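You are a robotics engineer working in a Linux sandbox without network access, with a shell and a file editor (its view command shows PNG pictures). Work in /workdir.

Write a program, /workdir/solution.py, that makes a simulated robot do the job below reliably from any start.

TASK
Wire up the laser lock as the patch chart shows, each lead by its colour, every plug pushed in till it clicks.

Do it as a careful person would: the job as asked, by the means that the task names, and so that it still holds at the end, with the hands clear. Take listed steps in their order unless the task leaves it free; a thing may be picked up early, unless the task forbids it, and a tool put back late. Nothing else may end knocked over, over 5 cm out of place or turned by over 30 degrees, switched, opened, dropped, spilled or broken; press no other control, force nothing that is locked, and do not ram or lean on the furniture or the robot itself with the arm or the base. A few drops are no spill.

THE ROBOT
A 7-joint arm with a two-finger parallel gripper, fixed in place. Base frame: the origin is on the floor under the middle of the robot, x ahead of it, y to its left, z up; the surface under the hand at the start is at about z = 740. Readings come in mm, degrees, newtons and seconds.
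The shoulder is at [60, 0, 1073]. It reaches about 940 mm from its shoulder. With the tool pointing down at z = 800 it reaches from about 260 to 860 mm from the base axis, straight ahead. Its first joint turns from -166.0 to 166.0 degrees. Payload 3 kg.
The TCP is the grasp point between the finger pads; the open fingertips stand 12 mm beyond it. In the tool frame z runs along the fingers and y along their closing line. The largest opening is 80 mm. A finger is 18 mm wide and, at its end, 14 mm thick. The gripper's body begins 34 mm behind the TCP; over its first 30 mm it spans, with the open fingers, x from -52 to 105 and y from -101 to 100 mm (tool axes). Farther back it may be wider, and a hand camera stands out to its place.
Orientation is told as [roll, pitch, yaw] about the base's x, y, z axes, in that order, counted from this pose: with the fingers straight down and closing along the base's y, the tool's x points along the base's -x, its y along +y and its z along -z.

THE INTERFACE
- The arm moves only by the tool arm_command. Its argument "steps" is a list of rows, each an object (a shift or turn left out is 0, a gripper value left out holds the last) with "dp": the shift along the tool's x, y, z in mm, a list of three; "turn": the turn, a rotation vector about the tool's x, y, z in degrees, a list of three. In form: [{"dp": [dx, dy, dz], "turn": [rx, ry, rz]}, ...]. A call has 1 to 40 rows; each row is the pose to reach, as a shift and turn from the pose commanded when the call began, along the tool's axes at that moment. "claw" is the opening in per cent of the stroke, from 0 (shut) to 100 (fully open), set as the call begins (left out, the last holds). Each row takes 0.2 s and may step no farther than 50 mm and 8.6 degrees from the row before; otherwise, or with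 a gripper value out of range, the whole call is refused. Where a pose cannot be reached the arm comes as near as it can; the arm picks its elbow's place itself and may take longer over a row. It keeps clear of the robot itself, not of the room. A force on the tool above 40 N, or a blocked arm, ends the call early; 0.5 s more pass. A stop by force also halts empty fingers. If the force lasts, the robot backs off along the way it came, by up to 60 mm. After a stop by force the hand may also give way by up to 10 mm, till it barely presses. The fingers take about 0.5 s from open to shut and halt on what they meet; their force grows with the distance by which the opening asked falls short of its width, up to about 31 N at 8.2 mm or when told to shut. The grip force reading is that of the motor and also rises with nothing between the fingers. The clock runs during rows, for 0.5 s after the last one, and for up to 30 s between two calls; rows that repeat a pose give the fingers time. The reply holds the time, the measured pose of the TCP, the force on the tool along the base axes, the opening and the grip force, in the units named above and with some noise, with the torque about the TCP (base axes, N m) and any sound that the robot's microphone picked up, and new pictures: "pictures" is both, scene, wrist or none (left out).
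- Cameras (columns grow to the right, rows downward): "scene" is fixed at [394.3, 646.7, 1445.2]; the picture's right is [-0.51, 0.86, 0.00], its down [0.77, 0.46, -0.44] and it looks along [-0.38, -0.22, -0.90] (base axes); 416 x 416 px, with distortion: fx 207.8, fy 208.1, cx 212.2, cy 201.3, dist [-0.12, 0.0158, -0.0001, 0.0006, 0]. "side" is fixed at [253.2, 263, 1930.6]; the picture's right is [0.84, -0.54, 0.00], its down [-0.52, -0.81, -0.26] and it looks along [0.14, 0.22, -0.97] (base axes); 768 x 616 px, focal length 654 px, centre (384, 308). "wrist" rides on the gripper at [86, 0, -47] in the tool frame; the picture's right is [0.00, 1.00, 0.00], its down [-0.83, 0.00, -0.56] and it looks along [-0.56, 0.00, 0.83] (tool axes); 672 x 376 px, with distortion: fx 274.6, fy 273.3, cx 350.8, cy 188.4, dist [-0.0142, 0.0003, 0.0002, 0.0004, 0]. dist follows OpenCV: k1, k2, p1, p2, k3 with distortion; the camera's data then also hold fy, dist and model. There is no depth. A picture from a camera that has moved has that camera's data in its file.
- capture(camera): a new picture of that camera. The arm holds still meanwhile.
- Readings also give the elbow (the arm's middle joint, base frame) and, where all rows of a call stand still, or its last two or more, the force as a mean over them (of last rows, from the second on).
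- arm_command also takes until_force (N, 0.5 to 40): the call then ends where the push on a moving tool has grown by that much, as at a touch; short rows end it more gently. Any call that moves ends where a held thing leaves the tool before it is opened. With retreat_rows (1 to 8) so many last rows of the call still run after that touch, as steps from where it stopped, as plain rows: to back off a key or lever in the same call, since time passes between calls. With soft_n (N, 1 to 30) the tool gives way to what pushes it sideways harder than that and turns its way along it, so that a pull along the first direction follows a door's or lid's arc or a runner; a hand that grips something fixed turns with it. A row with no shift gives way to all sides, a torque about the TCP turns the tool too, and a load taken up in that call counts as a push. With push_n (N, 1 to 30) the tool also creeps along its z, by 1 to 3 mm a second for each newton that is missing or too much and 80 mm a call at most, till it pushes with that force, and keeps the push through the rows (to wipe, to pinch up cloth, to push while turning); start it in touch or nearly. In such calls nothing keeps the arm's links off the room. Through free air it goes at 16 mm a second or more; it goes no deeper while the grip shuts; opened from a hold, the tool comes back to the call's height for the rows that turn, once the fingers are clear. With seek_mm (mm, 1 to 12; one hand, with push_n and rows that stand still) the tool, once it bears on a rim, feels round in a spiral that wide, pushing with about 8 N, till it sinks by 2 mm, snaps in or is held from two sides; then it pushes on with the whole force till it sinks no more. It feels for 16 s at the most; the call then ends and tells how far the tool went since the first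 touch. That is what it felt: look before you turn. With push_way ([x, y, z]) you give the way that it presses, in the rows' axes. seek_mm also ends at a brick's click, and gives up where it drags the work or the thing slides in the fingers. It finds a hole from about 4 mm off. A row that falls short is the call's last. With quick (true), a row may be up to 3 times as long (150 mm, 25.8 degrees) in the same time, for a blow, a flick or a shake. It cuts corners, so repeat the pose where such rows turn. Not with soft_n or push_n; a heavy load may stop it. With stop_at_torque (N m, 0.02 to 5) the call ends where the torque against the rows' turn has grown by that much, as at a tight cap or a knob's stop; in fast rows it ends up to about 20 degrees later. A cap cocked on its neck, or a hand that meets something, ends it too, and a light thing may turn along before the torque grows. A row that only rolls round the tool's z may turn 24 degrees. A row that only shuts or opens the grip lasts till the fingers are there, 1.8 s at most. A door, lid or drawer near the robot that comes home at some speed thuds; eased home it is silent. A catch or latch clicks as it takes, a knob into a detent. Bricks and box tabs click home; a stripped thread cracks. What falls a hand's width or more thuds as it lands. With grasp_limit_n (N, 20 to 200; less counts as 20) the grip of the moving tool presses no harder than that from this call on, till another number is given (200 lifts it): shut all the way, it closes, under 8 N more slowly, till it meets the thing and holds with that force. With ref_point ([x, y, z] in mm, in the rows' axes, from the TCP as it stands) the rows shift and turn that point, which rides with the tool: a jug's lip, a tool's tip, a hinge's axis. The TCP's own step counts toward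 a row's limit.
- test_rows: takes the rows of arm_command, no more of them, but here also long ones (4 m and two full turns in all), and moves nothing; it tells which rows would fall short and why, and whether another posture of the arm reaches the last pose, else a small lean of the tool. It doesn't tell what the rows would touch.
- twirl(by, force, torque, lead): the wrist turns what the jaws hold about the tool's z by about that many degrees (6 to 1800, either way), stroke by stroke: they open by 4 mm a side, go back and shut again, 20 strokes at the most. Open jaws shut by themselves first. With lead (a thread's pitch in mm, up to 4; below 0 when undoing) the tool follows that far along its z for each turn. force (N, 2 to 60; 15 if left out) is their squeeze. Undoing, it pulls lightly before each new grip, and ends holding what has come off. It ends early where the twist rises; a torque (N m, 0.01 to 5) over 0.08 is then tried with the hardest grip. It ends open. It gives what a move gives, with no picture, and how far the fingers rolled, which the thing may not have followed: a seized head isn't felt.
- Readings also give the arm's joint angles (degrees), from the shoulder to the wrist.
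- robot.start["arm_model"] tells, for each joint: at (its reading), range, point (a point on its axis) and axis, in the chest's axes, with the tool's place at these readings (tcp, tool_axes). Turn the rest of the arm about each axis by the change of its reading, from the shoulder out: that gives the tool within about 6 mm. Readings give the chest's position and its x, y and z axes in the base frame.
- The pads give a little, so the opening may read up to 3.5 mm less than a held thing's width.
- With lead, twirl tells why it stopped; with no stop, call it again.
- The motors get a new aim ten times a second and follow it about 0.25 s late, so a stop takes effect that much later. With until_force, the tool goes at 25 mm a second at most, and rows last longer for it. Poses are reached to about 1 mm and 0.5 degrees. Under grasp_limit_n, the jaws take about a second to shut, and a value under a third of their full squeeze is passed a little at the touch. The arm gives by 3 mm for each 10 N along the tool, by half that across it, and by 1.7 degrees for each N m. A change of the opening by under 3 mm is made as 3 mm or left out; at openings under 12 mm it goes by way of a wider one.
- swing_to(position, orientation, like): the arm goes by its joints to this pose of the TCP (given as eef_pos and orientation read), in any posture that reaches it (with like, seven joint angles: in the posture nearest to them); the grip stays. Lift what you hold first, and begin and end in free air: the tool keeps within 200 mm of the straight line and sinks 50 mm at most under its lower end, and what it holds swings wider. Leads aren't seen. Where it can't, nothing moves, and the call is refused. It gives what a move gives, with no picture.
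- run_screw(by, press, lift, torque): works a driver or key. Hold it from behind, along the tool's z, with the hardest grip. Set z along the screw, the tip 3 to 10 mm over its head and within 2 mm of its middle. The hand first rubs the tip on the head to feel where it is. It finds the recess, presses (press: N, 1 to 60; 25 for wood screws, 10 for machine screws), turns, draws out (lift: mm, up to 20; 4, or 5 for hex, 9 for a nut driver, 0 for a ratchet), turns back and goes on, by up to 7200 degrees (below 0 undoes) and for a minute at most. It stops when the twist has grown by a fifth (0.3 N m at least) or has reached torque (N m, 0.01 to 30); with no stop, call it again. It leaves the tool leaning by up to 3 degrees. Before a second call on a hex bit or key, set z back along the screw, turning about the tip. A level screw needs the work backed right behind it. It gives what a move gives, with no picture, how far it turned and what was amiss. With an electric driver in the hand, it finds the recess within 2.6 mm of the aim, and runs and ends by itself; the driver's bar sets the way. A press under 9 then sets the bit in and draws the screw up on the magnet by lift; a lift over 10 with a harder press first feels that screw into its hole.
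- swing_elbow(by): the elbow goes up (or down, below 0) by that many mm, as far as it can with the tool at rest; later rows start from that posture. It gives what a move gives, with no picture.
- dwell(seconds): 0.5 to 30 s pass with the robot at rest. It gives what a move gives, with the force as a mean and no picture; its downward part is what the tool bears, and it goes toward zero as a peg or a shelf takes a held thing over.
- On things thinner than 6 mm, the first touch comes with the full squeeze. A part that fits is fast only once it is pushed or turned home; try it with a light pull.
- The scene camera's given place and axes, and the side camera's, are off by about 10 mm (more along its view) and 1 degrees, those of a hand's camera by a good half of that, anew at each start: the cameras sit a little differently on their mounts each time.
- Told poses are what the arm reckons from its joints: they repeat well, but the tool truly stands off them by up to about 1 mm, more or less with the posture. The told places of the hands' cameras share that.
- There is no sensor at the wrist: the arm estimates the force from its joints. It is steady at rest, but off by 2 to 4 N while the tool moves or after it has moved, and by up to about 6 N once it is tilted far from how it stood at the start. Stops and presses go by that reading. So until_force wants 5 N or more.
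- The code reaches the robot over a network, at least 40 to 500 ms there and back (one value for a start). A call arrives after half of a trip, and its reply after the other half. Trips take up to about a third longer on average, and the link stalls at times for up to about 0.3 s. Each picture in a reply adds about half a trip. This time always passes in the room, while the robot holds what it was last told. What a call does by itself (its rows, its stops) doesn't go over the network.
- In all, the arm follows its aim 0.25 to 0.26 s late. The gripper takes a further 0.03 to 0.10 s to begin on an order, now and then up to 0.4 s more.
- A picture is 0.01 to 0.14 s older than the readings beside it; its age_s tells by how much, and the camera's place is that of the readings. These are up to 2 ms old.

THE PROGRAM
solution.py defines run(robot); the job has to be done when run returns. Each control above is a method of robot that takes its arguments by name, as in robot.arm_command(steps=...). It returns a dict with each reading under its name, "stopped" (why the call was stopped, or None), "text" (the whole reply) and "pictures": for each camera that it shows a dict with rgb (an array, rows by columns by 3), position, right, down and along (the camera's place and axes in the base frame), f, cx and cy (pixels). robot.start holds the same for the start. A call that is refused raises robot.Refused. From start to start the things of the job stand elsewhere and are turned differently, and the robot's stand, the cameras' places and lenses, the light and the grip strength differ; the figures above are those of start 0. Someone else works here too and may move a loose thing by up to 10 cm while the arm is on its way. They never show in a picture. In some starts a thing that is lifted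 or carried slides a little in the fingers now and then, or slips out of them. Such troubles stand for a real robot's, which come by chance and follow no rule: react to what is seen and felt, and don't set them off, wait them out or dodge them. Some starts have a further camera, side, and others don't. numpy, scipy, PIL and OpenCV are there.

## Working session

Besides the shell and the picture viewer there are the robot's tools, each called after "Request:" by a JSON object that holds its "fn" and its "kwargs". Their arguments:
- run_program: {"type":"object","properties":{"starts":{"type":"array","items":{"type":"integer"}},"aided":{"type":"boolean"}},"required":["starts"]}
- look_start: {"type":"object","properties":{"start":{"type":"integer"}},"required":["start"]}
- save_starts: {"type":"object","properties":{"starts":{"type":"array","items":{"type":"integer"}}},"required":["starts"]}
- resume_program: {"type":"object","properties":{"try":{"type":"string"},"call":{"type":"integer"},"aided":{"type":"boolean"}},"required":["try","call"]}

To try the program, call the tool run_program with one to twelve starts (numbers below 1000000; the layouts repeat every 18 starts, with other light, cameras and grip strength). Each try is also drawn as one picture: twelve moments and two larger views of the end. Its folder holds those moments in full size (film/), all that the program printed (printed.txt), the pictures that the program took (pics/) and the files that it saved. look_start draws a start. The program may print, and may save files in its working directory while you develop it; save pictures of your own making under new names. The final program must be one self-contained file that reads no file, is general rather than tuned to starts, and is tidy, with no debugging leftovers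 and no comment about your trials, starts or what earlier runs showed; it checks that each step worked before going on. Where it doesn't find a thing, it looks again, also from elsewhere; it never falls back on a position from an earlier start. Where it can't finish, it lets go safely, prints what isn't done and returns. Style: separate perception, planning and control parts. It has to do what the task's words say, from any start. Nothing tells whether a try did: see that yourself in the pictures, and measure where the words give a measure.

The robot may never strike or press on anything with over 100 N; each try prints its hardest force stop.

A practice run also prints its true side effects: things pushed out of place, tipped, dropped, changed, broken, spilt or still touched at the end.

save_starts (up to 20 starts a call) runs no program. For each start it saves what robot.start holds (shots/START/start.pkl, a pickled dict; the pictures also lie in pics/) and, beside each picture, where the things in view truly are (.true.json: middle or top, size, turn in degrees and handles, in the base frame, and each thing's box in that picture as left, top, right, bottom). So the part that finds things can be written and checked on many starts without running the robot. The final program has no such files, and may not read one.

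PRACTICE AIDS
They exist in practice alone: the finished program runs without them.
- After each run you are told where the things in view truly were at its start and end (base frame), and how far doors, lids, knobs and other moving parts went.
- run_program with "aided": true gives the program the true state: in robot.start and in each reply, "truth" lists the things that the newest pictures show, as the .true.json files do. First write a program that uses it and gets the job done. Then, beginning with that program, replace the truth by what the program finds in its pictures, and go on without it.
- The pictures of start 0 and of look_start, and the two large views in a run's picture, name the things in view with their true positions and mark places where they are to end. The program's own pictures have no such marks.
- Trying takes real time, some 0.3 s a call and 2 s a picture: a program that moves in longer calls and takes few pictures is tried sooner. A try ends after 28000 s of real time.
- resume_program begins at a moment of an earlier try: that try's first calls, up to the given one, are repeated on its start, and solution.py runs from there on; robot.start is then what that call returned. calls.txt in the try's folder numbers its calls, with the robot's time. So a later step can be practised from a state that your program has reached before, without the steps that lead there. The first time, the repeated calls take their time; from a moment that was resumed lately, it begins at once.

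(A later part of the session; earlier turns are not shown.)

View /workdir/v/a.png

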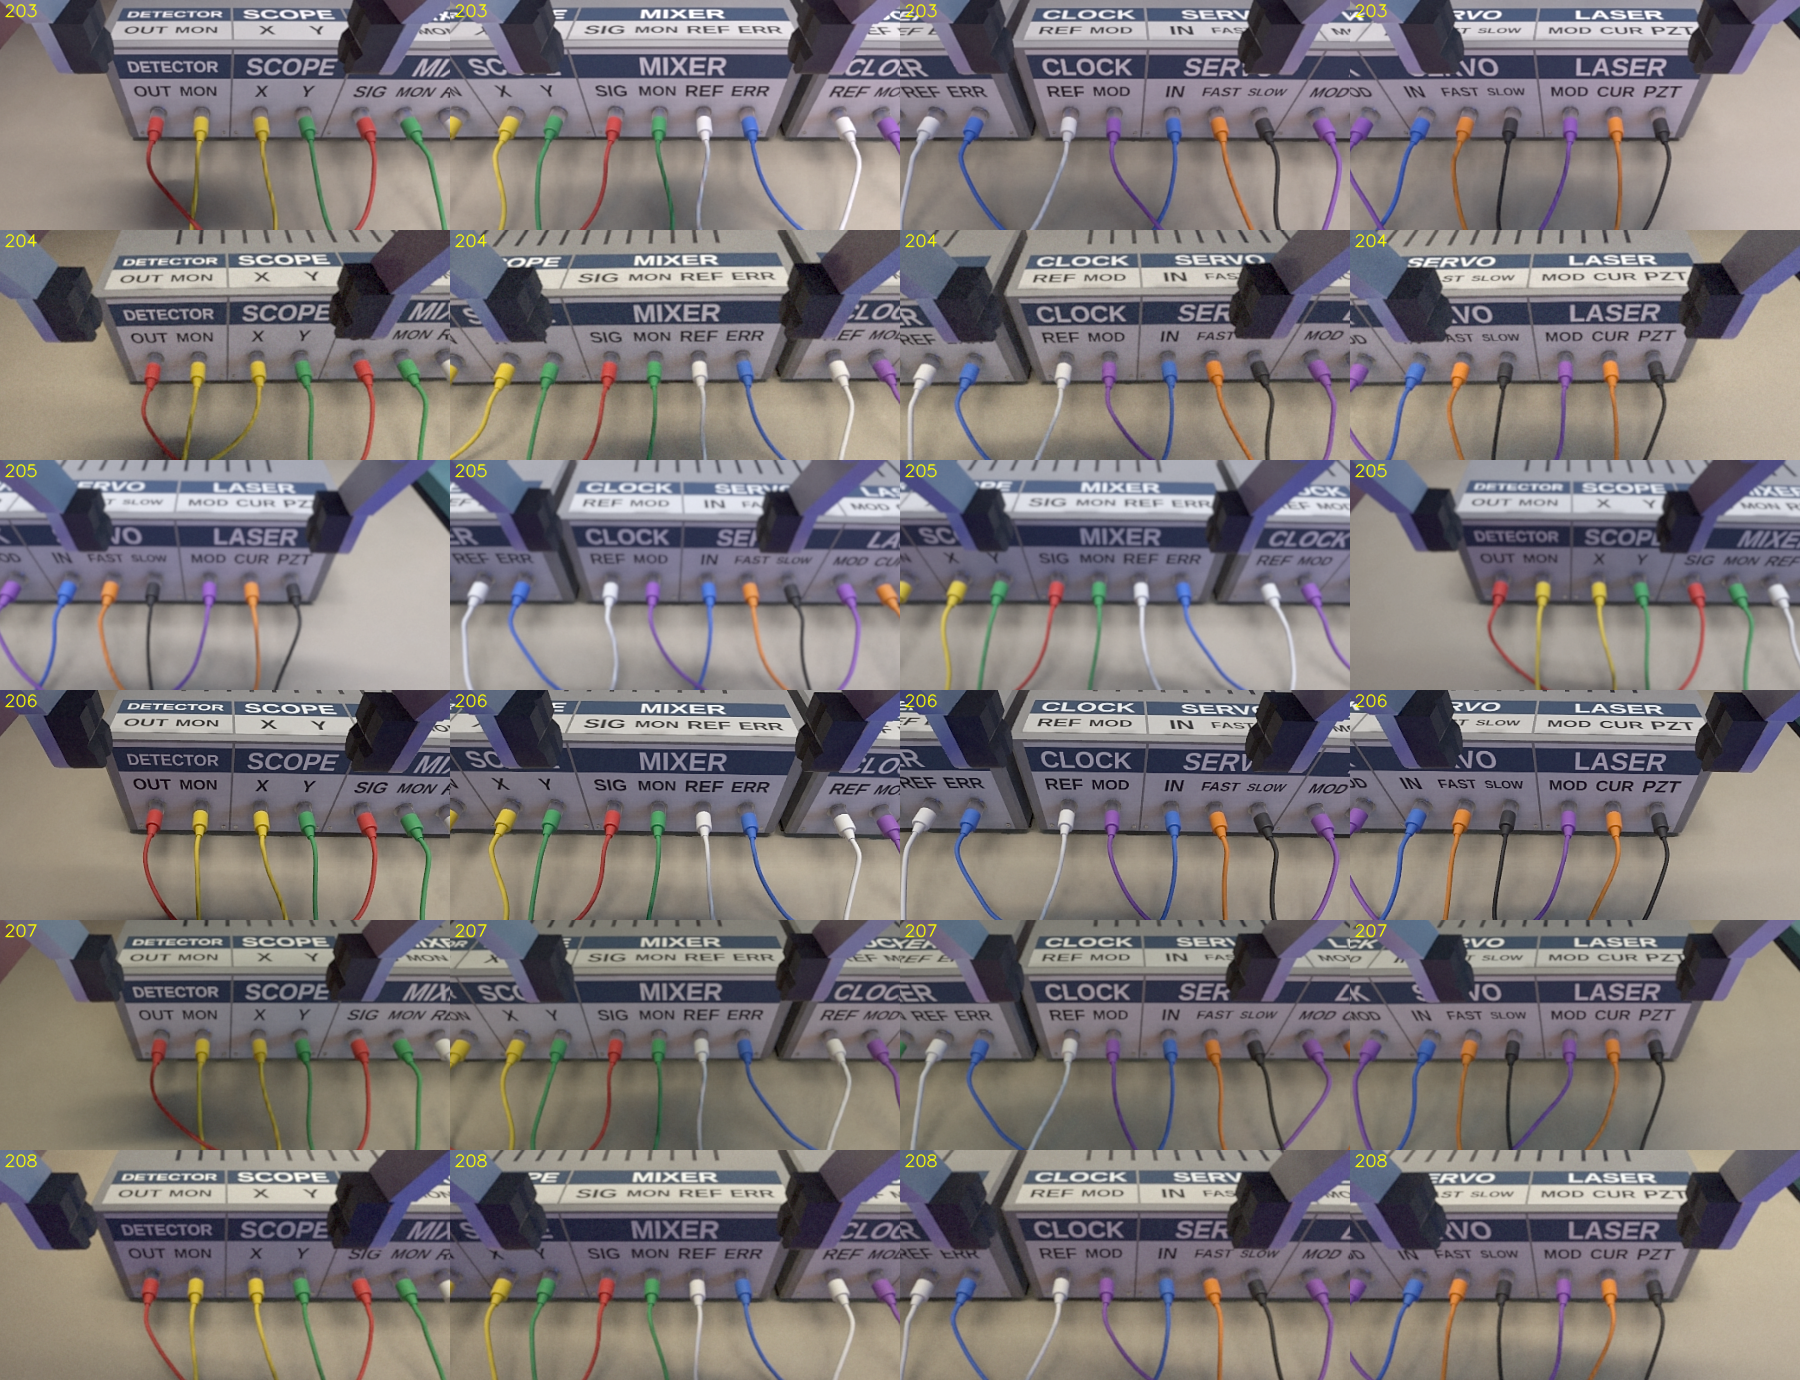

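Request:
{"fn": "run_program", "kwargs": {"starts": [209,210,211,212,213,214,215,216,217,218,219,220]}}

```text
start 209: the program ran to its end; ended at 901 s after 435 calls; force stops 0; side effects: none; picture: runs/025_start209/film.png
truly, at the start (base frame, mm): red coaxial lead middle [371.0, -533.0, 743.0]; red plug middle [356.0, -357.0, 746.0], turned -174.0 degrees; red plug middle [385.0, -709.0, 746.0], turned 4.0 degrees; yellow coaxial lead middle [479.0, -588.0, 743.0]; yellow plug middle [490.0, -412.0, 746.0], turned -3.0 degrees; yellow plug middle [469.0, -764.0, 746.0], turned 178.0 degrees; green coaxial lead middle [536.0, -148.0, 743.0]; green plug middle [560.0, 27.0, 746.0], turned 178.0 degrees; green plug middle [497.0, -320.0, 746.0], turned -15.0 degrees; white coaxial lead middle [568.0, -451.0, 743.0]; white plug middle [572.0, -275.0, 746.0], turned 179.0 degrees; white plug middle [563.0, -627.0, 746.0], turned -2.0 degrees; blue coaxial lead middle [368.0, 35.0, 743.0]; blue plug middle [361.0, 211.0, 746.0], turned -179.0 degrees; blue plug middle [373.0, -141.0, 746.0], turned 1.0 degrees; purple coaxial lead middle [520.0, -493.0, 743.0]
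truly, at the end (base frame, mm): red coaxial lead middle [513.0, -46.0, 757.0]; red plug middle [591.0, 49.0, 780.0], turned -89.0 degrees; red plug middle [591.0, -137.0, 780.0], turned 88.0 degrees; yellow coaxial lead middle [500.0, -25.0, 759.0]; yellow plug middle [591.0, 9.0, 780.0], turned 90.0 degrees; yellow plug middle [591.0, -44.0, 780.0], turned 87.0 degrees; green coaxial lead middle [502.0, -121.0, 759.0]; green plug middle [591.0, -85.0, 781.0], turned -86.0 degrees; green plug middle [591.0, -177.0, 780.0], turned 95.0 degrees; white coaxial lead middle [504.0, -269.0, 758.0]; white plug middle [591.0, -341.0, 780.0], turned -90.0 degrees; white plug middle [591.0, -217.0, 780.0], turned 96.0 degrees; blue coaxial lead middle [510.0, -350.0, 757.0]; blue plug middle [591.0, -258.0, 780.0], turned 90.0 degrees; blue plug middle [591.0, -435.0, 780.0], turned 89.0 degrees; purple coaxial lead middle [510.0, -483.0, 762.0]
blue plug clicked into MIXER ERR
blue plug clicked into SERVO IN
red plug clicked into MIXER SIG
red plug clicked into DETECTOR OUT
green plug clicked into SCOPE Y
green plug clicked into MIXER MON
black plug clicked into LASER PZT
black plug clicked into SERVO SLOW
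orange plug clicked into LASER CUR
orange plug clicked into SERVO FAST
purple plug clicked into LASER MOD
purple plug clicked into CLOCK MOD
yellow plug clicked into SCOPE X
yellow plug clicked into DETECTOR MON
white plug clicked into MIXER REF
white plug clicked into CLOCK REF
all eight leads are in, and every plug has clicked

start 210: the program ran to its end; ended at 1292 s after 543 calls; force stops 0; side effects: none; picture: runs/025_start210/film.png
truly, at the start (base frame, mm): red coaxial lead middle [553.0, 482.0, 743.0]; red plug middle [377.0, 496.0, 746.0], turned -94.0 degrees; red plug middle [728.0, 466.0, 746.0], turned 84.0 degrees; yellow coaxial lead middle [473.0, 426.0, 743.0]; yellow plug middle [297.0, 419.0, 746.0], turned 92.0 degrees; yellow plug middle [649.0, 434.0, 746.0], turned -87.0 degrees; green coaxial lead middle [-68.0, 592.0, 743.0]; green plug middle [-243.0, 612.0, 746.0], turned -97.0 degrees; green plug middle [107.0, 570.0, 746.0], turned 85.0 degrees; white coaxial lead middle [542.0, 558.0, 743.0]; white plug middle [367.0, 545.0, 746.0], turned -91.0 degrees; white plug middle [717.0, 574.0, 746.0], turned 94.0 degrees; blue coaxial lead middle [-37.0, 388.0, 743.0]; blue plug middle [-213.0, 397.0, 746.0], turned -92.0 degrees; blue plug middle [139.0, 377.0, 746.0], turned 86.0 degrees; purple coaxial lead middle [478.0, 552.0, 744.0]
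truly, at the end (base frame, mm): red coaxial lead middle [1.0, 511.0, 760.0]; red plug middle [-98.0, 591.0, 780.0], turned 179.0 degrees; red plug middle [88.0, 591.0, 780.0], turned -178.0 degrees; yellow coaxial lead middle [-46.0, 505.0, 757.0]; yellow plug middle [-5.0, 591.0, 780.0], turned 0.0 degrees; yellow plug middle [-58.0, 591.0, 780.0], turned 180.0 degrees; green coaxial lead middle [72.0, 501.0, 759.0]; green plug middle [35.0, 591.0, 780.0], turned 175.0 degrees; green plug middle [128.0, 591.0, 780.0], turned -180.0 degrees; white coaxial lead middle [229.0, 503.0, 758.0]; white plug middle [168.0, 591.0, 780.0], turned 176.0 degrees; white plug middle [292.0, 591.0, 780.0], turned -15.0 degrees; blue coaxial lead middle [300.0, 510.0, 757.0]; blue plug middle [208.0, 591.0, 780.0], turned 172.0 degrees; blue plug middle [385.0, 591.0, 780.0], turned -179.0 degrees; purple coaxial lead middle [432.0, 510.0, 763.0]
yellow plug clicked into SCOPE X
yellow plug clicked into DETECTOR MON
blue plug clicked into MIXER ERR
blue plug clicked into SERVO IN
orange plug clicked into LASER CUR
orange plug clicked into SERVO FAST
red plug clicked into MIXER SIG
red plug clicked into DETECTOR OUT
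black plug clicked into LASER PZT
black plug clicked into SERVO SLOW
purple plug clicked into LASER MOD
purple plug clicked into CLOCK MOD
white plug clicked into CLOCK REF
white plug clicked into MIXER REF
green plug clicked into SCOPE Y
green plug clicked into MIXER MON
all eight leads are in, and every plug has clicked

start 211: the program ran to its end; ended at 1061 s after 512 calls; force stops 0; side effects: none; picture: runs/025_start211/film.png
truly, at the start (base frame, mm): red coaxial lead middle [520.0, -38.0, 743.0]; red plug middle [402.0, 92.0, 746.0], turned -137.0 degrees; red plug middle [638.0, -170.0, 746.0], turned 41.0 degrees; yellow coaxial lead middle [583.0, 138.0, 743.0]; yellow plug middle [466.0, 270.0, 746.0], turned 42.0 degrees; yellow plug middle [702.0, 8.0, 746.0], turned -137.0 degrees; green coaxial lead middle [270.0, 455.0, 743.0]; green plug middle [133.0, 566.0, 746.0], turned 58.0 degrees; green plug middle [389.0, 326.0, 746.0], turned -138.0 degrees; white coaxial lead middle [603.0, 0.0, 743.0]; white plug middle [482.0, 128.0, 746.0], turned -137.0 degrees; white plug middle [723.0, -129.0, 746.0], turned 42.0 degrees; blue coaxial lead middle [145.0, 305.0, 743.0]; blue plug middle [14.0, 423.0, 746.0], turned -131.0 degrees; blue plug middle [275.0, 186.0, 746.0], turned 47.0 degrees; purple coaxial lead middle [695.0, 52.0, 743.0]
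truly, at the end (base frame, mm): red coaxial lead middle [292.0, 360.0, 759.0]; red plug middle [278.0, 488.0, 780.0], turned 135.0 degrees; red plug middle [409.0, 356.0, 780.0], turned -40.0 degrees; yellow coaxial lead middle [270.0, 368.0, 759.0]; yellow plug middle [306.0, 459.0, 780.0], turned 134.0 degrees; yellow plug middle [343.0, 422.0, 780.0], turned 149.0 degrees; green coaxial lead middle [339.0, 298.0, 758.0]; green plug middle [438.0, 328.0, 780.0], turned 135.0 degrees; green plug middle [372.0, 394.0, 780.0], turned -45.0 degrees; white coaxial lead middle [446.0, 194.0, 758.0]; white plug middle [553.0, 212.0, 780.0], turned 132.0 degrees; white plug middle [466.0, 300.0, 780.0], turned -48.0 degrees; blue coaxial lead middle [506.0, 146.0, 757.0]; blue plug middle [619.0, 146.0, 780.0], turned 134.0 degrees; blue plug middle [494.0, 271.0, 780.0], turned -47.0 degrees; purple coaxial lead middle [592.0, 58.0, 760.0]
blue plug clicked into SERVO IN
blue plug clicked into MIXER ERR
white plug clicked into CLOCK REF
white plug clicked into MIXER REF
red plug clicked into MIXER SIG
red plug clicked into DETECTOR OUT
yellow plug clicked into SCOPE X
yellow plug clicked into DETECTOR MON
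orange plug clicked into LASER CUR
orange plug clicked into SERVO FAST
purple plug clicked into CLOCK MOD
purple plug clicked into LASER MOD
green plug clicked into MIXER MON
green plug clicked into SCOPE Y
black plug clicked into SERVO SLOW
black plug clicked into LASER PZT
all eight leads are in, and every plug has clicked

start 212: the program ran to its end; ended at 994 s after 499 calls; force stops 0; side effects: none; picture: runs/025_start212/film.png
truly, at the start (base frame, mm): red coaxial lead middle [467.0, 132.0, 743.0]; red plug middle [339.0, 253.0, 746.0], turned -133.0 degrees; red plug middle [594.0, 10.0, 746.0], turned 45.0 degrees; yellow coaxial lead middle [662.0, 218.0, 743.0]; yellow plug middle [550.0, 353.0, 746.0], turned 46.0 degrees; yellow plug middle [772.0, 81.0, 746.0], turned -139.0 degrees; green coaxial lead middle [255.0, 662.0, 743.0]; green plug middle [148.0, 802.0, 746.0], turned -143.0 degrees; green plug middle [362.0, 522.0, 746.0], turned 36.0 degrees; white coaxial lead middle [607.0, 289.0, 744.0]; white plug middle [471.0, 399.0, 746.0], turned -135.0 degrees; white plug middle [737.0, 174.0, 746.0], turned 41.0 degrees; blue coaxial lead middle [204.0, 421.0, 743.0]; blue plug middle [345.0, 315.0, 746.0], turned 53.0 degrees; purple coaxial lead middle [528.0, 334.0, 744.0]; purple plug middle [388.0, 442.0, 746.0], turned -132.0 degrees
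truly, at the end (base frame, mm): red coaxial lead middle [221.0, 579.0, 758.0]; red plug middle [207.0, 700.0, 780.0], turned -46.0 degrees; red plug middle [339.0, 568.0, 780.0], turned 134.0 degrees; yellow coaxial lead middle [189.0, 588.0, 759.0]; yellow plug middle [235.0, 672.0, 780.0], turned 133.0 degrees; yellow plug middle [273.0, 634.0, 780.0], turned -42.0 degrees; green coaxial lead middle [268.0, 510.0, 758.0]; green plug middle [367.0, 540.0, 780.0], turned -24.0 degrees; green plug middle [301.0, 606.0, 780.0], turned -49.0 degrees; white coaxial lead middle [376.0, 406.0, 759.0]; white plug middle [483.0, 424.0, 780.0], turned 134.0 degrees; white plug middle [395.0, 512.0, 780.0], turned 137.0 degrees; blue coaxial lead middle [435.0, 358.0, 757.0]; blue plug middle [549.0, 358.0, 780.0], turned 129.0 degrees; blue plug middle [423.0, 483.0, 780.0], turned -45.0 degrees; purple coaxial lead middle [522.0, 270.0, 760.0]
red plug clicked into MIXER SIG
red plug clicked into DETECTOR OUT
black plug clicked into SERVO SLOW
black plug clicked into LASER PZT
orange plug clicked into SERVO FAST
orange plug clicked into LASER CUR
blue plug clicked into SERVO IN
blue plug clicked into MIXER ERR
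purple plug clicked into CLOCK MOD
purple plug clicked into LASER MOD
white plug clicked into CLOCK REF
white plug clicked into MIXER REF
yellow plug clicked into SCOPE X
yellow plug clicked into DETECTOR MON
green plug clicked into MIXER MON
green plug clicked into SCOPE Y
all eight leads are in, and every plug has clicked

start 213: the program ran to its end; ended at 1065 s after 471 calls; force stops 0; side effects: none; picture: runs/025_start213/film.png
truly, at the start (base frame, mm): red coaxial lead middle [449.0, 390.0, 743.0]; red plug middle [273.0, 383.0, 746.0], turned -87.0 degrees; red plug middle [626.0, 396.0, 746.0], turned 91.0 degrees; yellow coaxial lead middle [511.0, 416.0, 743.0]; yellow plug middle [335.0, 423.0, 746.0], turned 88.0 degrees; yellow plug middle [688.0, 412.0, 746.0], turned -91.0 degrees; green coaxial lead middle [-9.0, 583.0, 743.0]; green plug middle [-185.0, 591.0, 746.0], turned -91.0 degrees; green plug middle [167.0, 573.0, 746.0], turned 86.0 degrees; white coaxial lead middle [504.0, 514.0, 743.0]; white plug middle [336.0, 461.0, 746.0], turned -73.0 degrees; white plug middle [673.0, 566.0, 746.0], turned 106.0 degrees; blue coaxial lead middle [-61.0, 404.0, 743.0]; blue plug middle [-232.0, 447.0, 746.0], turned -102.0 degrees; blue plug middle [110.0, 367.0, 746.0], turned 83.0 degrees; purple coaxial lead middle [512.0, 566.0, 743.0]
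truly, at the end (base frame, mm): red coaxial lead middle [-2.0, 511.0, 757.0]; red plug middle [-98.0, 591.0, 780.0], turned -180.0 degrees; red plug middle [88.0, 591.0, 780.0], turned -178.0 degrees; yellow coaxial lead middle [-49.0, 505.0, 759.0]; yellow plug middle [-5.0, 591.0, 780.0], turned 4.0 degrees; yellow plug middle [-58.0, 591.0, 780.0], turned -179.0 degrees; green coaxial lead middle [70.0, 502.0, 758.0]; green plug middle [35.0, 591.0, 780.0], turned 5.0 degrees; green plug middle [128.0, 591.0, 780.0], turned 179.0 degrees; white coaxial lead middle [225.0, 503.0, 758.0]; white plug middle [168.0, 591.0, 780.0], turned 176.0 degrees; white plug middle [292.0, 591.0, 780.0], turned -34.0 degrees; blue coaxial lead middle [304.0, 510.0, 757.0]; blue plug middle [385.0, 591.0, 780.0], turned 34.0 degrees; blue plug middle [208.0, 591.0, 780.0], turned -1.0 degrees; purple coaxial lead middle [428.0, 510.0, 760.0]
red plug clicked into MIXER SIG
red plug clicked into DETECTOR OUT
black plug clicked into SERVO SLOW
black plug clicked into LASER PZT
yellow plug clicked into SCOPE X
yellow plug clicked into DETECTOR MON
orange plug clicked into SERVO FAST
orange plug clicked into LASER CUR
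blue plug clicked into SERVO IN
blue plug clicked into MIXER ERR
white plug clicked into CLOCK REF
white plug clicked into MIXER REF
purple plug clicked into CLOCK MOD
purple plug clicked into LASER MOD
green plug clicked into SCOPE Y
green plug clicked into MIXER MON
all eight leads are in, and every plug has clicked

start 214: the program ran to its end; ended at 1228 s after 544 calls; force stops 0; side effects: none; picture: runs/025_start214/film.png
truly, at the start (base frame, mm): red coaxial lead middle [502.0, 416.0, 743.0]; red plug middle [325.0, 411.0, 746.0], turned -88.0 degrees; red plug middle [678.0, 419.0, 746.0], turned 90.0 degrees; yellow coaxial lead middle [479.0, 475.0, 743.0]; yellow plug middle [303.0, 466.0, 746.0], turned 93.0 degrees; yellow plug middle [655.0, 486.0, 746.0], turned -86.0 degrees; green coaxial lead middle [-42.0, 588.0, 743.0]; green plug middle [132.0, 610.0, 746.0], turned 105.0 degrees; white coaxial lead middle [397.0, 617.0, 743.0]; white plug middle [224.0, 583.0, 746.0], turned -80.0 degrees; white plug middle [570.0, 647.0, 746.0], turned 97.0 degrees; blue coaxial lead middle [-19.0, 415.0, 743.0]; blue plug middle [157.0, 415.0, 746.0], turned 89.0 degrees; purple coaxial lead middle [529.0, 610.0, 744.0]; purple plug middle [355.0, 630.0, 746.0], turned -95.0 degrees; purple plug middle [704.0, 587.0, 746.0], turned 83.0 degrees
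truly, at the end (base frame, mm): red coaxial lead middle [-5.0, 561.0, 762.0]; red plug middle [-98.0, 641.0, 781.0], turned 12.0 degrees; red plug middle [88.0, 641.0, 780.0], turned -176.0 degrees; yellow coaxial lead middle [-24.0, 550.0, 757.0]; yellow plug middle [-5.0, 641.0, 780.0], turned 1.0 degrees; yellow plug middle [-58.0, 641.0, 780.0], turned -146.0 degrees; green coaxial lead middle [-43.0, 443.0, 743.0]; green plug middle [-217.0, 422.0, 747.0], turned 62.0 degrees; green plug middle [133.0, 458.0, 747.0], turned 63.0 degrees; white coaxial lead middle [226.0, 552.0, 758.0]; white plug middle [292.0, 641.0, 780.0], turned 170.0 degrees; white plug middle [168.0, 641.0, 780.0], turned 0.0 degrees; blue coaxial lead middle [304.0, 560.0, 757.0]; blue plug middle [385.0, 641.0, 780.0], turned -178.0 degrees; purple coaxial lead middle [419.0, 561.0, 760.0]; purple plug middle [518.0, 641.0, 780.0], turned -1.0 degrees
blue plug clicked into SERVO IN
trying again: the pin did not find its hole
blue plug clicked into MIXER ERR
black plug clicked into SERVO SLOW
black plug clicked into LASER PZT
black plug clicked into SERVO SLOW
white plug clicked into CLOCK REF
white plug clicked into MIXER REF
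yellow plug clicked into DETECTOR MON
yellow plug clicked into SCOPE X
red plug clicked into MIXER SIG
red plug clicked into DETECTOR OUT
purple plug clicked into CLOCK MOD
purple plug clicked into LASER MOD
trying again: no plug can be taken
trying again: no plug can be taken
trying again: no plug can be taken
trying again: no plug can be taken
trying again: no plug can be taken
trying again: no plug can be taken
trying again: no plug can be taken
trying again: no plug can be taken
not plugged in: SCOPE Y, MIXER MON, SERVO FAST, LASER CUR
not checked: none

start 215: the program ran to its end; ended at 1082 s after 470 calls; force stops 0; side effects: none; picture: runs/025_start215/film.png
truly, at the start (base frame, mm): red coaxial lead middle [448.0, 169.0, 743.0]; red plug middle [323.0, 293.0, 746.0], turned -134.0 degrees; red plug middle [572.0, 44.0, 746.0], turned 44.0 degrees; yellow coaxial lead middle [576.0, 293.0, 743.0]; yellow plug middle [452.0, 418.0, 746.0], turned 45.0 degrees; yellow plug middle [701.0, 169.0, 746.0], turned -134.0 degrees; green coaxial lead middle [279.0, 645.0, 743.0]; green plug middle [166.0, 780.0, 747.0], turned 28.0 degrees; green plug middle [394.0, 511.0, 746.0], turned -140.0 degrees; white coaxial lead middle [592.0, 192.0, 743.0]; white plug middle [462.0, 311.0, 746.0], turned -133.0 degrees; white plug middle [721.0, 72.0, 746.0], turned 46.0 degrees; blue coaxial lead middle [88.0, 518.0, 743.0]; blue plug middle [-34.0, 645.0, 746.0], turned -136.0 degrees; blue plug middle [209.0, 389.0, 746.0], turned 43.0 degrees; purple coaxial lead middle [500.0, 212.0, 743.0]
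truly, at the end (base frame, mm): red coaxial lead middle [219.0, 574.0, 759.0]; red plug middle [207.0, 700.0, 780.0], turned 133.0 degrees; red plug middle [339.0, 568.0, 780.0], turned 135.0 degrees; yellow coaxial lead middle [197.0, 581.0, 759.0]; yellow plug middle [235.0, 672.0, 780.0], turned 133.0 degrees; yellow plug middle [273.0, 634.0, 780.0], turned -48.0 degrees; green coaxial lead middle [275.0, 505.0, 759.0]; green plug middle [367.0, 540.0, 780.0], turned 135.0 degrees; green plug middle [301.0, 606.0, 780.0], turned 135.0 degrees; white coaxial lead middle [374.0, 408.0, 758.0]; white plug middle [395.0, 512.0, 780.0], turned 130.0 degrees; white plug middle [483.0, 424.0, 780.0], turned -79.0 degrees; blue coaxial lead middle [432.0, 361.0, 756.0]; blue plug middle [423.0, 483.0, 780.0], turned 133.0 degrees; blue plug middle [548.0, 358.0, 780.0], turned 135.0 degrees; purple coaxial lead middle [524.0, 269.0, 759.0]
blue plug clicked into MIXER ERR
blue plug clicked into SERVO IN
red plug clicked into MIXER SIG
red plug clicked into DETECTOR OUT
purple plug clicked into CLOCK MOD
purple plug clicked into LASER MOD
orange plug clicked into SERVO FAST
orange plug clicked into LASER CUR
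black plug clicked into LASER PZT
black plug clicked into SERVO SLOW
yellow plug clicked into SCOPE X
yellow plug clicked into DETECTOR MON
white plug clicked into CLOCK REF
white plug clicked into MIXER REF
green plug clicked into MIXER MON
green plug clicked into SCOPE Y
all eight leads are in, and every plug has clicked

start 216: the program ran to its end; ended at 1189 s after 567 calls; force stops 0; side effects: none; picture: runs/025_start216/film.png
truly, at the start (base frame, mm): red coaxial lead middle [522.0, 391.0, 743.0]; red plug middle [346.0, 382.0, 746.0], turned -86.0 degrees; red plug middle [698.0, 399.0, 746.0], turned 92.0 degrees; yellow coaxial lead middle [520.0, 430.0, 743.0]; yellow plug middle [344.0, 431.0, 746.0], turned 90.0 degrees; yellow plug middle [696.0, 431.0, 746.0], turned -89.0 degrees; green coaxial lead middle [-16.0, 516.0, 744.0]; green plug middle [-188.0, 478.0, 746.0], turned -78.0 degrees; green plug middle [157.0, 551.0, 746.0], turned 103.0 degrees; white coaxial lead middle [561.0, 474.0, 743.0]; white plug middle [384.0, 470.0, 746.0], turned -89.0 degrees; white plug middle [737.0, 475.0, 746.0], turned 90.0 degrees; blue coaxial lead middle [81.0, 381.0, 743.0]; blue plug middle [-95.0, 392.0, 746.0], turned -93.0 degrees; blue plug middle [257.0, 368.0, 746.0], turned 85.0 degrees; purple coaxial lead middle [518.0, 558.0, 743.0]
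truly, at the end (base frame, mm): red coaxial lead middle [19.0, 552.0, 766.0]; red plug middle [137.0, 591.0, 780.0], turned -178.0 degrees; red plug middle [-48.0, 591.0, 781.0], turned 176.0 degrees; yellow coaxial lead middle [22.0, 500.0, 758.0]; yellow plug middle [44.0, 591.0, 780.0], turned 2.0 degrees; yellow plug middle [-9.0, 591.0, 780.0], turned -178.0 degrees; green coaxial lead middle [117.0, 506.0, 760.0]; green plug middle [177.0, 591.0, 780.0], turned 0.0 degrees; green plug middle [84.0, 591.0, 780.0], turned -1.0 degrees; white coaxial lead middle [275.0, 503.0, 757.0]; white plug middle [217.0, 591.0, 780.0], turned 179.0 degrees; white plug middle [341.0, 591.0, 780.0], turned -175.0 degrees; blue coaxial lead middle [349.0, 520.0, 756.0]; blue plug middle [257.0, 591.0, 780.0], turned -179.0 degrees; blue plug middle [434.0, 591.0, 780.0], turned -1.0 degrees; purple coaxial lead middle [477.0, 512.0, 757.0]
blue plug clicked into MIXER ERR
blue plug clicked into SERVO IN
white plug clicked into CLOCK REF
white plug clicked into MIXER REF
red plug clicked into MIXER SIG
trying again: the plug did not click into DETECTOR OUT
red plug clicked into DETECTOR OUT
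green plug clicked into MIXER MON
trying again: the pin did not find its hole
green plug clicked into SCOPE Y
purple plug clicked into CLOCK MOD
purple plug clicked into LASER MOD
black plug clicked into SERVO SLOW
black plug clicked into LASER PZT
orange plug clicked into SERVO FAST
orange plug clicked into LASER CUR
yellow plug clicked into DETECTOR MON
yellow plug clicked into SCOPE X
all eight leads are in, and every plug has clicked

start 217: the program ran to its end; ended at 1054 s after 543 calls; force stops 0; side effects: none; picture: runs/025_start217/film.png
truly, at the start (base frame, mm): red coaxial lead middle [456.0, 376.0, 743.0]; red plug middle [280.0, 388.0, 746.0], turned -93.0 degrees; red plug middle [632.0, 363.0, 746.0], turned 85.0 degrees; yellow coaxial lead middle [475.0, 426.0, 743.0]; yellow plug middle [299.0, 439.0, 746.0], turned 86.0 degrees; yellow plug middle [650.0, 414.0, 746.0], turned -93.0 degrees; green coaxial lead middle [-78.0, 598.0, 743.0]; green plug middle [-249.0, 639.0, 746.0], turned -104.0 degrees; green plug middle [93.0, 557.0, 746.0], turned 79.0 degrees; white coaxial lead middle [346.0, 517.0, 743.0]; white plug middle [176.0, 562.0, 746.0], turned 76.0 degrees; white plug middle [517.0, 474.0, 746.0], turned -104.0 degrees; blue coaxial lead middle [-4.0, 379.0, 743.0]; blue plug middle [-180.0, 380.0, 746.0], turned -90.0 degrees; blue plug middle [173.0, 375.0, 746.0], turned 88.0 degrees; purple coaxial lead middle [436.0, 558.0, 743.0]
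truly, at the end (base frame, mm): red coaxial lead middle [-5.0, 511.0, 756.0]; red plug middle [-99.0, 591.0, 780.0], turned 180.0 degrees; red plug middle [87.0, 591.0, 780.0], turned -180.0 degrees; yellow coaxial lead middle [-48.0, 505.0, 760.0]; yellow plug middle [-6.0, 591.0, 780.0], turned 2.0 degrees; yellow plug middle [-59.0, 591.0, 780.0], turned -175.0 degrees; green coaxial lead middle [71.0, 502.0, 759.0]; green plug middle [35.0, 591.0, 780.0], turned 174.0 degrees; green plug middle [127.0, 591.0, 780.0], turned -179.0 degrees; white coaxial lead middle [220.0, 504.0, 758.0]; white plug middle [167.0, 591.0, 780.0], turned 178.0 degrees; white plug middle [291.0, 591.0, 780.0], turned -4.0 degrees; blue coaxial lead middle [301.0, 510.0, 757.0]; blue plug middle [384.0, 591.0, 780.0], turned 176.0 degrees; blue plug middle [207.0, 591.0, 780.0], turned -1.0 degrees; purple coaxial lead middle [430.0, 510.0, 760.0]
blue plug clicked into SERVO IN
blue plug clicked into MIXER ERR
white plug clicked into CLOCK REF
white plug clicked into MIXER REF
red plug clicked into MIXER SIG
red plug clicked into DETECTOR OUT
orange plug clicked into SERVO FAST
orange plug clicked into LASER CUR
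black plug clicked into SERVO SLOW
black plug clicked into LASER PZT
yellow plug clicked into SCOPE X
yellow plug clicked into DETECTOR MON
purple plug clicked into LASER MOD
purple plug clicked into CLOCK MOD
green plug clicked into SCOPE Y
green plug clicked into MIXER MON
all eight leads are in, and every plug has clicked

start 218: the program ran to its end; ended at 913 s after 449 calls; force stops 0; side effects: none; picture: runs/025_start218/film.png
truly, at the start (base frame, mm): red coaxial lead middle [515.0, 371.0, 743.0]; red plug middle [339.0, 381.0, 746.0], turned -93.0 degrees; red plug middle [691.0, 360.0, 746.0], turned 86.0 degrees; yellow coaxial lead middle [539.0, 428.0, 743.0]; yellow plug middle [363.0, 442.0, 746.0], turned 85.0 degrees; yellow plug middle [715.0, 415.0, 746.0], turned -93.0 degrees; green coaxial lead middle [-2.0, 542.0, 743.0]; green plug middle [-175.0, 506.0, 746.0], turned -78.0 degrees; green plug middle [171.0, 576.0, 746.0], turned 101.0 degrees; white coaxial lead middle [563.0, 468.0, 743.0]; white plug middle [387.0, 483.0, 746.0], turned -95.0 degrees; white plug middle [738.0, 452.0, 746.0], turned 84.0 degrees; blue coaxial lead middle [-18.0, 397.0, 743.0]; blue plug middle [-192.0, 421.0, 746.0], turned -97.0 degrees; blue plug middle [157.0, 372.0, 746.0], turned 81.0 degrees; purple coaxial lead middle [481.0, 567.0, 743.0]
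truly, at the end (base frame, mm): red coaxial lead middle [43.0, 513.0, 757.0]; red plug middle [-48.0, 591.0, 780.0], turned 4.0 degrees; red plug middle [138.0, 591.0, 780.0], turned -178.0 degrees; yellow coaxial lead middle [1.0, 505.0, 759.0]; yellow plug middle [-8.0, 591.0, 780.0], turned 2.0 degrees; yellow plug middle [45.0, 591.0, 780.0], turned -169.0 degrees; green coaxial lead middle [123.0, 501.0, 759.0]; green plug middle [85.0, 591.0, 780.0], turned 180.0 degrees; green plug middle [178.0, 591.0, 781.0], turned -178.0 degrees; white coaxial lead middle [276.0, 502.0, 758.0]; white plug middle [342.0, 591.0, 780.0], turned -3.0 degrees; white plug middle [218.0, 591.0, 780.0], turned -2.0 degrees; blue coaxial lead middle [353.0, 510.0, 757.0]; blue plug middle [435.0, 591.0, 780.0], turned 10.0 degrees; blue plug middle [258.0, 591.0, 780.0], turned 0.0 degrees; purple coaxial lead middle [478.0, 510.0, 761.0]
red plug clicked into MIXER SIG
red plug clicked into DETECTOR OUT
yellow plug clicked into SCOPE X
yellow plug clicked into DETECTOR MON
black plug clicked into LASER PZT
black plug clicked into SERVO SLOW
orange plug clicked into LASER CUR
orange plug clicked into SERVO FAST
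blue plug clicked into SERVO IN
blue plug clicked into MIXER ERR
white plug clicked into CLOCK REF
white plug clicked into MIXER REF
purple plug clicked into CLOCK MOD
purple plug clicked into LASER MOD
green plug clicked into SCOPE Y
green plug clicked into MIXER MON
all eight leads are in, and every plug has clicked

start 219: the program ran to its end; ended at 1168 s after 521 calls; force stops 0; side effects: none; picture: runs/025_start219/film.png
truly, at the start (base frame, mm): red coaxial lead middle [622.0, 375.0, 743.0]; red plug middle [446.0, 372.0, 746.0], turned -88.0 degrees; red plug middle [799.0, 376.0, 746.0], turned 90.0 degrees; yellow coaxial lead middle [555.0, 424.0, 743.0]; yellow plug middle [379.0, 427.0, 746.0], turned 89.0 degrees; yellow plug middle [731.0, 424.0, 746.0], turned -89.0 degrees; green coaxial lead middle [7.0, 572.0, 743.0]; green plug middle [-160.0, 627.0, 746.0], turned -108.0 degrees; green plug middle [174.0, 516.0, 746.0], turned 71.0 degrees; white coaxial lead middle [471.0, 544.0, 743.0]; white plug middle [295.0, 533.0, 746.0], turned -87.0 degrees; white plug middle [647.0, 552.0, 746.0], turned 92.0 degrees; blue coaxial lead middle [143.0, 380.0, 743.0]; blue plug middle [-33.0, 366.0, 746.0], turned -85.0 degrees; blue plug middle [319.0, 392.0, 746.0], turned 93.0 degrees; purple coaxial lead middle [556.0, 504.0, 743.0]
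truly, at the end (base frame, mm): red coaxial lead middle [100.0, 511.0, 759.0]; red plug middle [2.0, 591.0, 780.0], turned 179.0 degrees; red plug middle [188.0, 591.0, 780.0], turned 174.0 degrees; yellow coaxial lead middle [73.0, 499.0, 759.0]; yellow plug middle [42.0, 591.0, 780.0], turned -180.0 degrees; yellow plug middle [95.0, 591.0, 780.0], turned -1.0 degrees; green coaxial lead middle [173.0, 501.0, 759.0]; green plug middle [135.0, 591.0, 780.0], turned -179.0 degrees; green plug middle [228.0, 591.0, 780.0], turned -180.0 degrees; white coaxial lead middle [329.0, 503.0, 758.0]; white plug middle [268.0, 591.0, 780.0], turned 163.0 degrees; white plug middle [392.0, 591.0, 780.0], turned -157.0 degrees; blue coaxial lead middle [400.0, 510.0, 756.0]; blue plug middle [308.0, 591.0, 780.0], turned 176.0 degrees; blue plug middle [485.0, 591.0, 780.0], turned -179.0 degrees; purple coaxial lead middle [529.0, 511.0, 759.0]
red plug clicked into MIXER SIG
red plug clicked into DETECTOR OUT
yellow plug clicked into SCOPE X
yellow plug clicked into DETECTOR MON
blue plug clicked into MIXER ERR
blue plug clicked into SERVO IN
white plug clicked into CLOCK REF
white plug clicked into MIXER REF
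purple plug clicked into CLOCK MOD
purple plug clicked into LASER MOD
orange plug clicked into LASER CUR
orange plug clicked into SERVO FAST
black plug clicked into LASER PZT
black plug clicked into SERVO SLOW
trying again: the arm found no way to a pose
green plug clicked into SCOPE Y
green plug clicked into MIXER MON
all eight leads are in, and every plug has clicked

start 220: the program ran to its end; ended at 1248 s after 599 calls; force stops 1, the hardest at 40 N; side effects: none; picture: runs/025_start220/film.png
truly, at the start (base frame, mm): red coaxial lead middle [380.0, -492.0, 743.0]; red plug middle [363.0, -317.0, 746.0], turned -174.0 degrees; red plug middle [395.0, -668.0, 746.0], turned 4.0 degrees; yellow coaxial lead middle [545.0, -551.0, 743.0]; yellow plug middle [531.0, -383.0, 747.0], turned 28.0 degrees; yellow plug middle [533.0, -724.0, 746.0], turned -178.0 degrees; green coaxial lead middle [565.0, -16.0, 744.0]; green plug middle [605.0, 155.0, 746.0], turned -13.0 degrees; green plug middle [531.0, -189.0, 746.0], turned 168.0 degrees; white coaxial lead middle [529.0, -482.0, 744.0]; white plug middle [465.0, -320.0, 746.0], turned -162.0 degrees; white plug middle [574.0, -648.0, 746.0], turned 3.0 degrees; blue coaxial lead middle [377.0, 95.0, 743.0]; blue plug middle [379.0, 271.0, 746.0], turned 180.0 degrees; blue plug middle [372.0, -81.0, 746.0], turned -2.0 degrees; purple coaxial lead middle [543.0, -390.0, 744.0]
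truly, at the end (base frame, mm): red coaxial lead middle [511.0, 2.0, 759.0]; red plug middle [591.0, 98.0, 780.0], turned 90.0 degrees; red plug middle [591.0, -88.0, 780.0], turned 101.0 degrees; yellow coaxial lead middle [499.0, 25.0, 759.0]; yellow plug middle [591.0, 6.0, 780.0], turned 87.0 degrees; yellow plug middle [591.0, 58.0, 780.0], turned -94.0 degrees; green coaxial lead middle [501.0, -72.0, 759.0]; green plug middle [591.0, -128.0, 781.0], turned -86.0 degrees; green plug middle [591.0, -34.0, 780.0], turned 90.0 degrees; white coaxial lead middle [503.0, -219.0, 759.0]; white plug middle [591.0, -291.0, 780.0], turned -89.0 degrees; white plug middle [591.0, -167.0, 780.0], turned -91.0 degrees; blue coaxial lead middle [510.0, -303.0, 757.0]; blue plug middle [591.0, -208.0, 780.0], turned 82.0 degrees; blue plug middle [591.0, -385.0, 780.0], turned 92.0 degrees; purple coaxial lead middle [510.0, -428.0, 759.0]
red plug clicked into MIXER SIG
red plug clicked into DETECTOR OUT
blue plug clicked into MIXER ERR
blue plug clicked into SERVO IN
purple plug clicked into CLOCK MOD
purple plug clicked into LASER MOD
black plug clicked into LASER PZT
black plug clicked into SERVO SLOW
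yellow plug clicked into SCOPE X
yellow plug clicked into DETECTOR MON
green plug clicked into SCOPE Y
green plug clicked into MIXER MON
orange plug clicked into LASER CUR
orange plug clicked into SERVO FAST
white plug clicked into MIXER REF
white plug clicked into CLOCK REF
all eight leads are in, and every plug has clicked
```

```bash
cd /workdir && md5sum solution.py && ls runs/025_start214 && ls runs/025_start214/pics | wc -l && wc -l src/*.py && cat build.sh
```

```text
7eead22c41da910522bbea2357b5c63e  solution.py
calls.txt
film
film.png
pics
printed.txt
solution.py
300
  126 src/00_head.py
  212 src/10_camera.py
  239 src/20_plugs.py
  173 src/30_kin.py
  420 src/40_plan.py
  130 src/50_arm.py
  456 src/60_job.py
 1756 total
#!/bin/bash
cd /workdir; cat src/*.py > core.py
if [ "$1" = final ]; then grep -v '# DEV$' core.py > solution.py; else cat core.py devtail.py > solution.py; fi
python3 -c "import solution"
```

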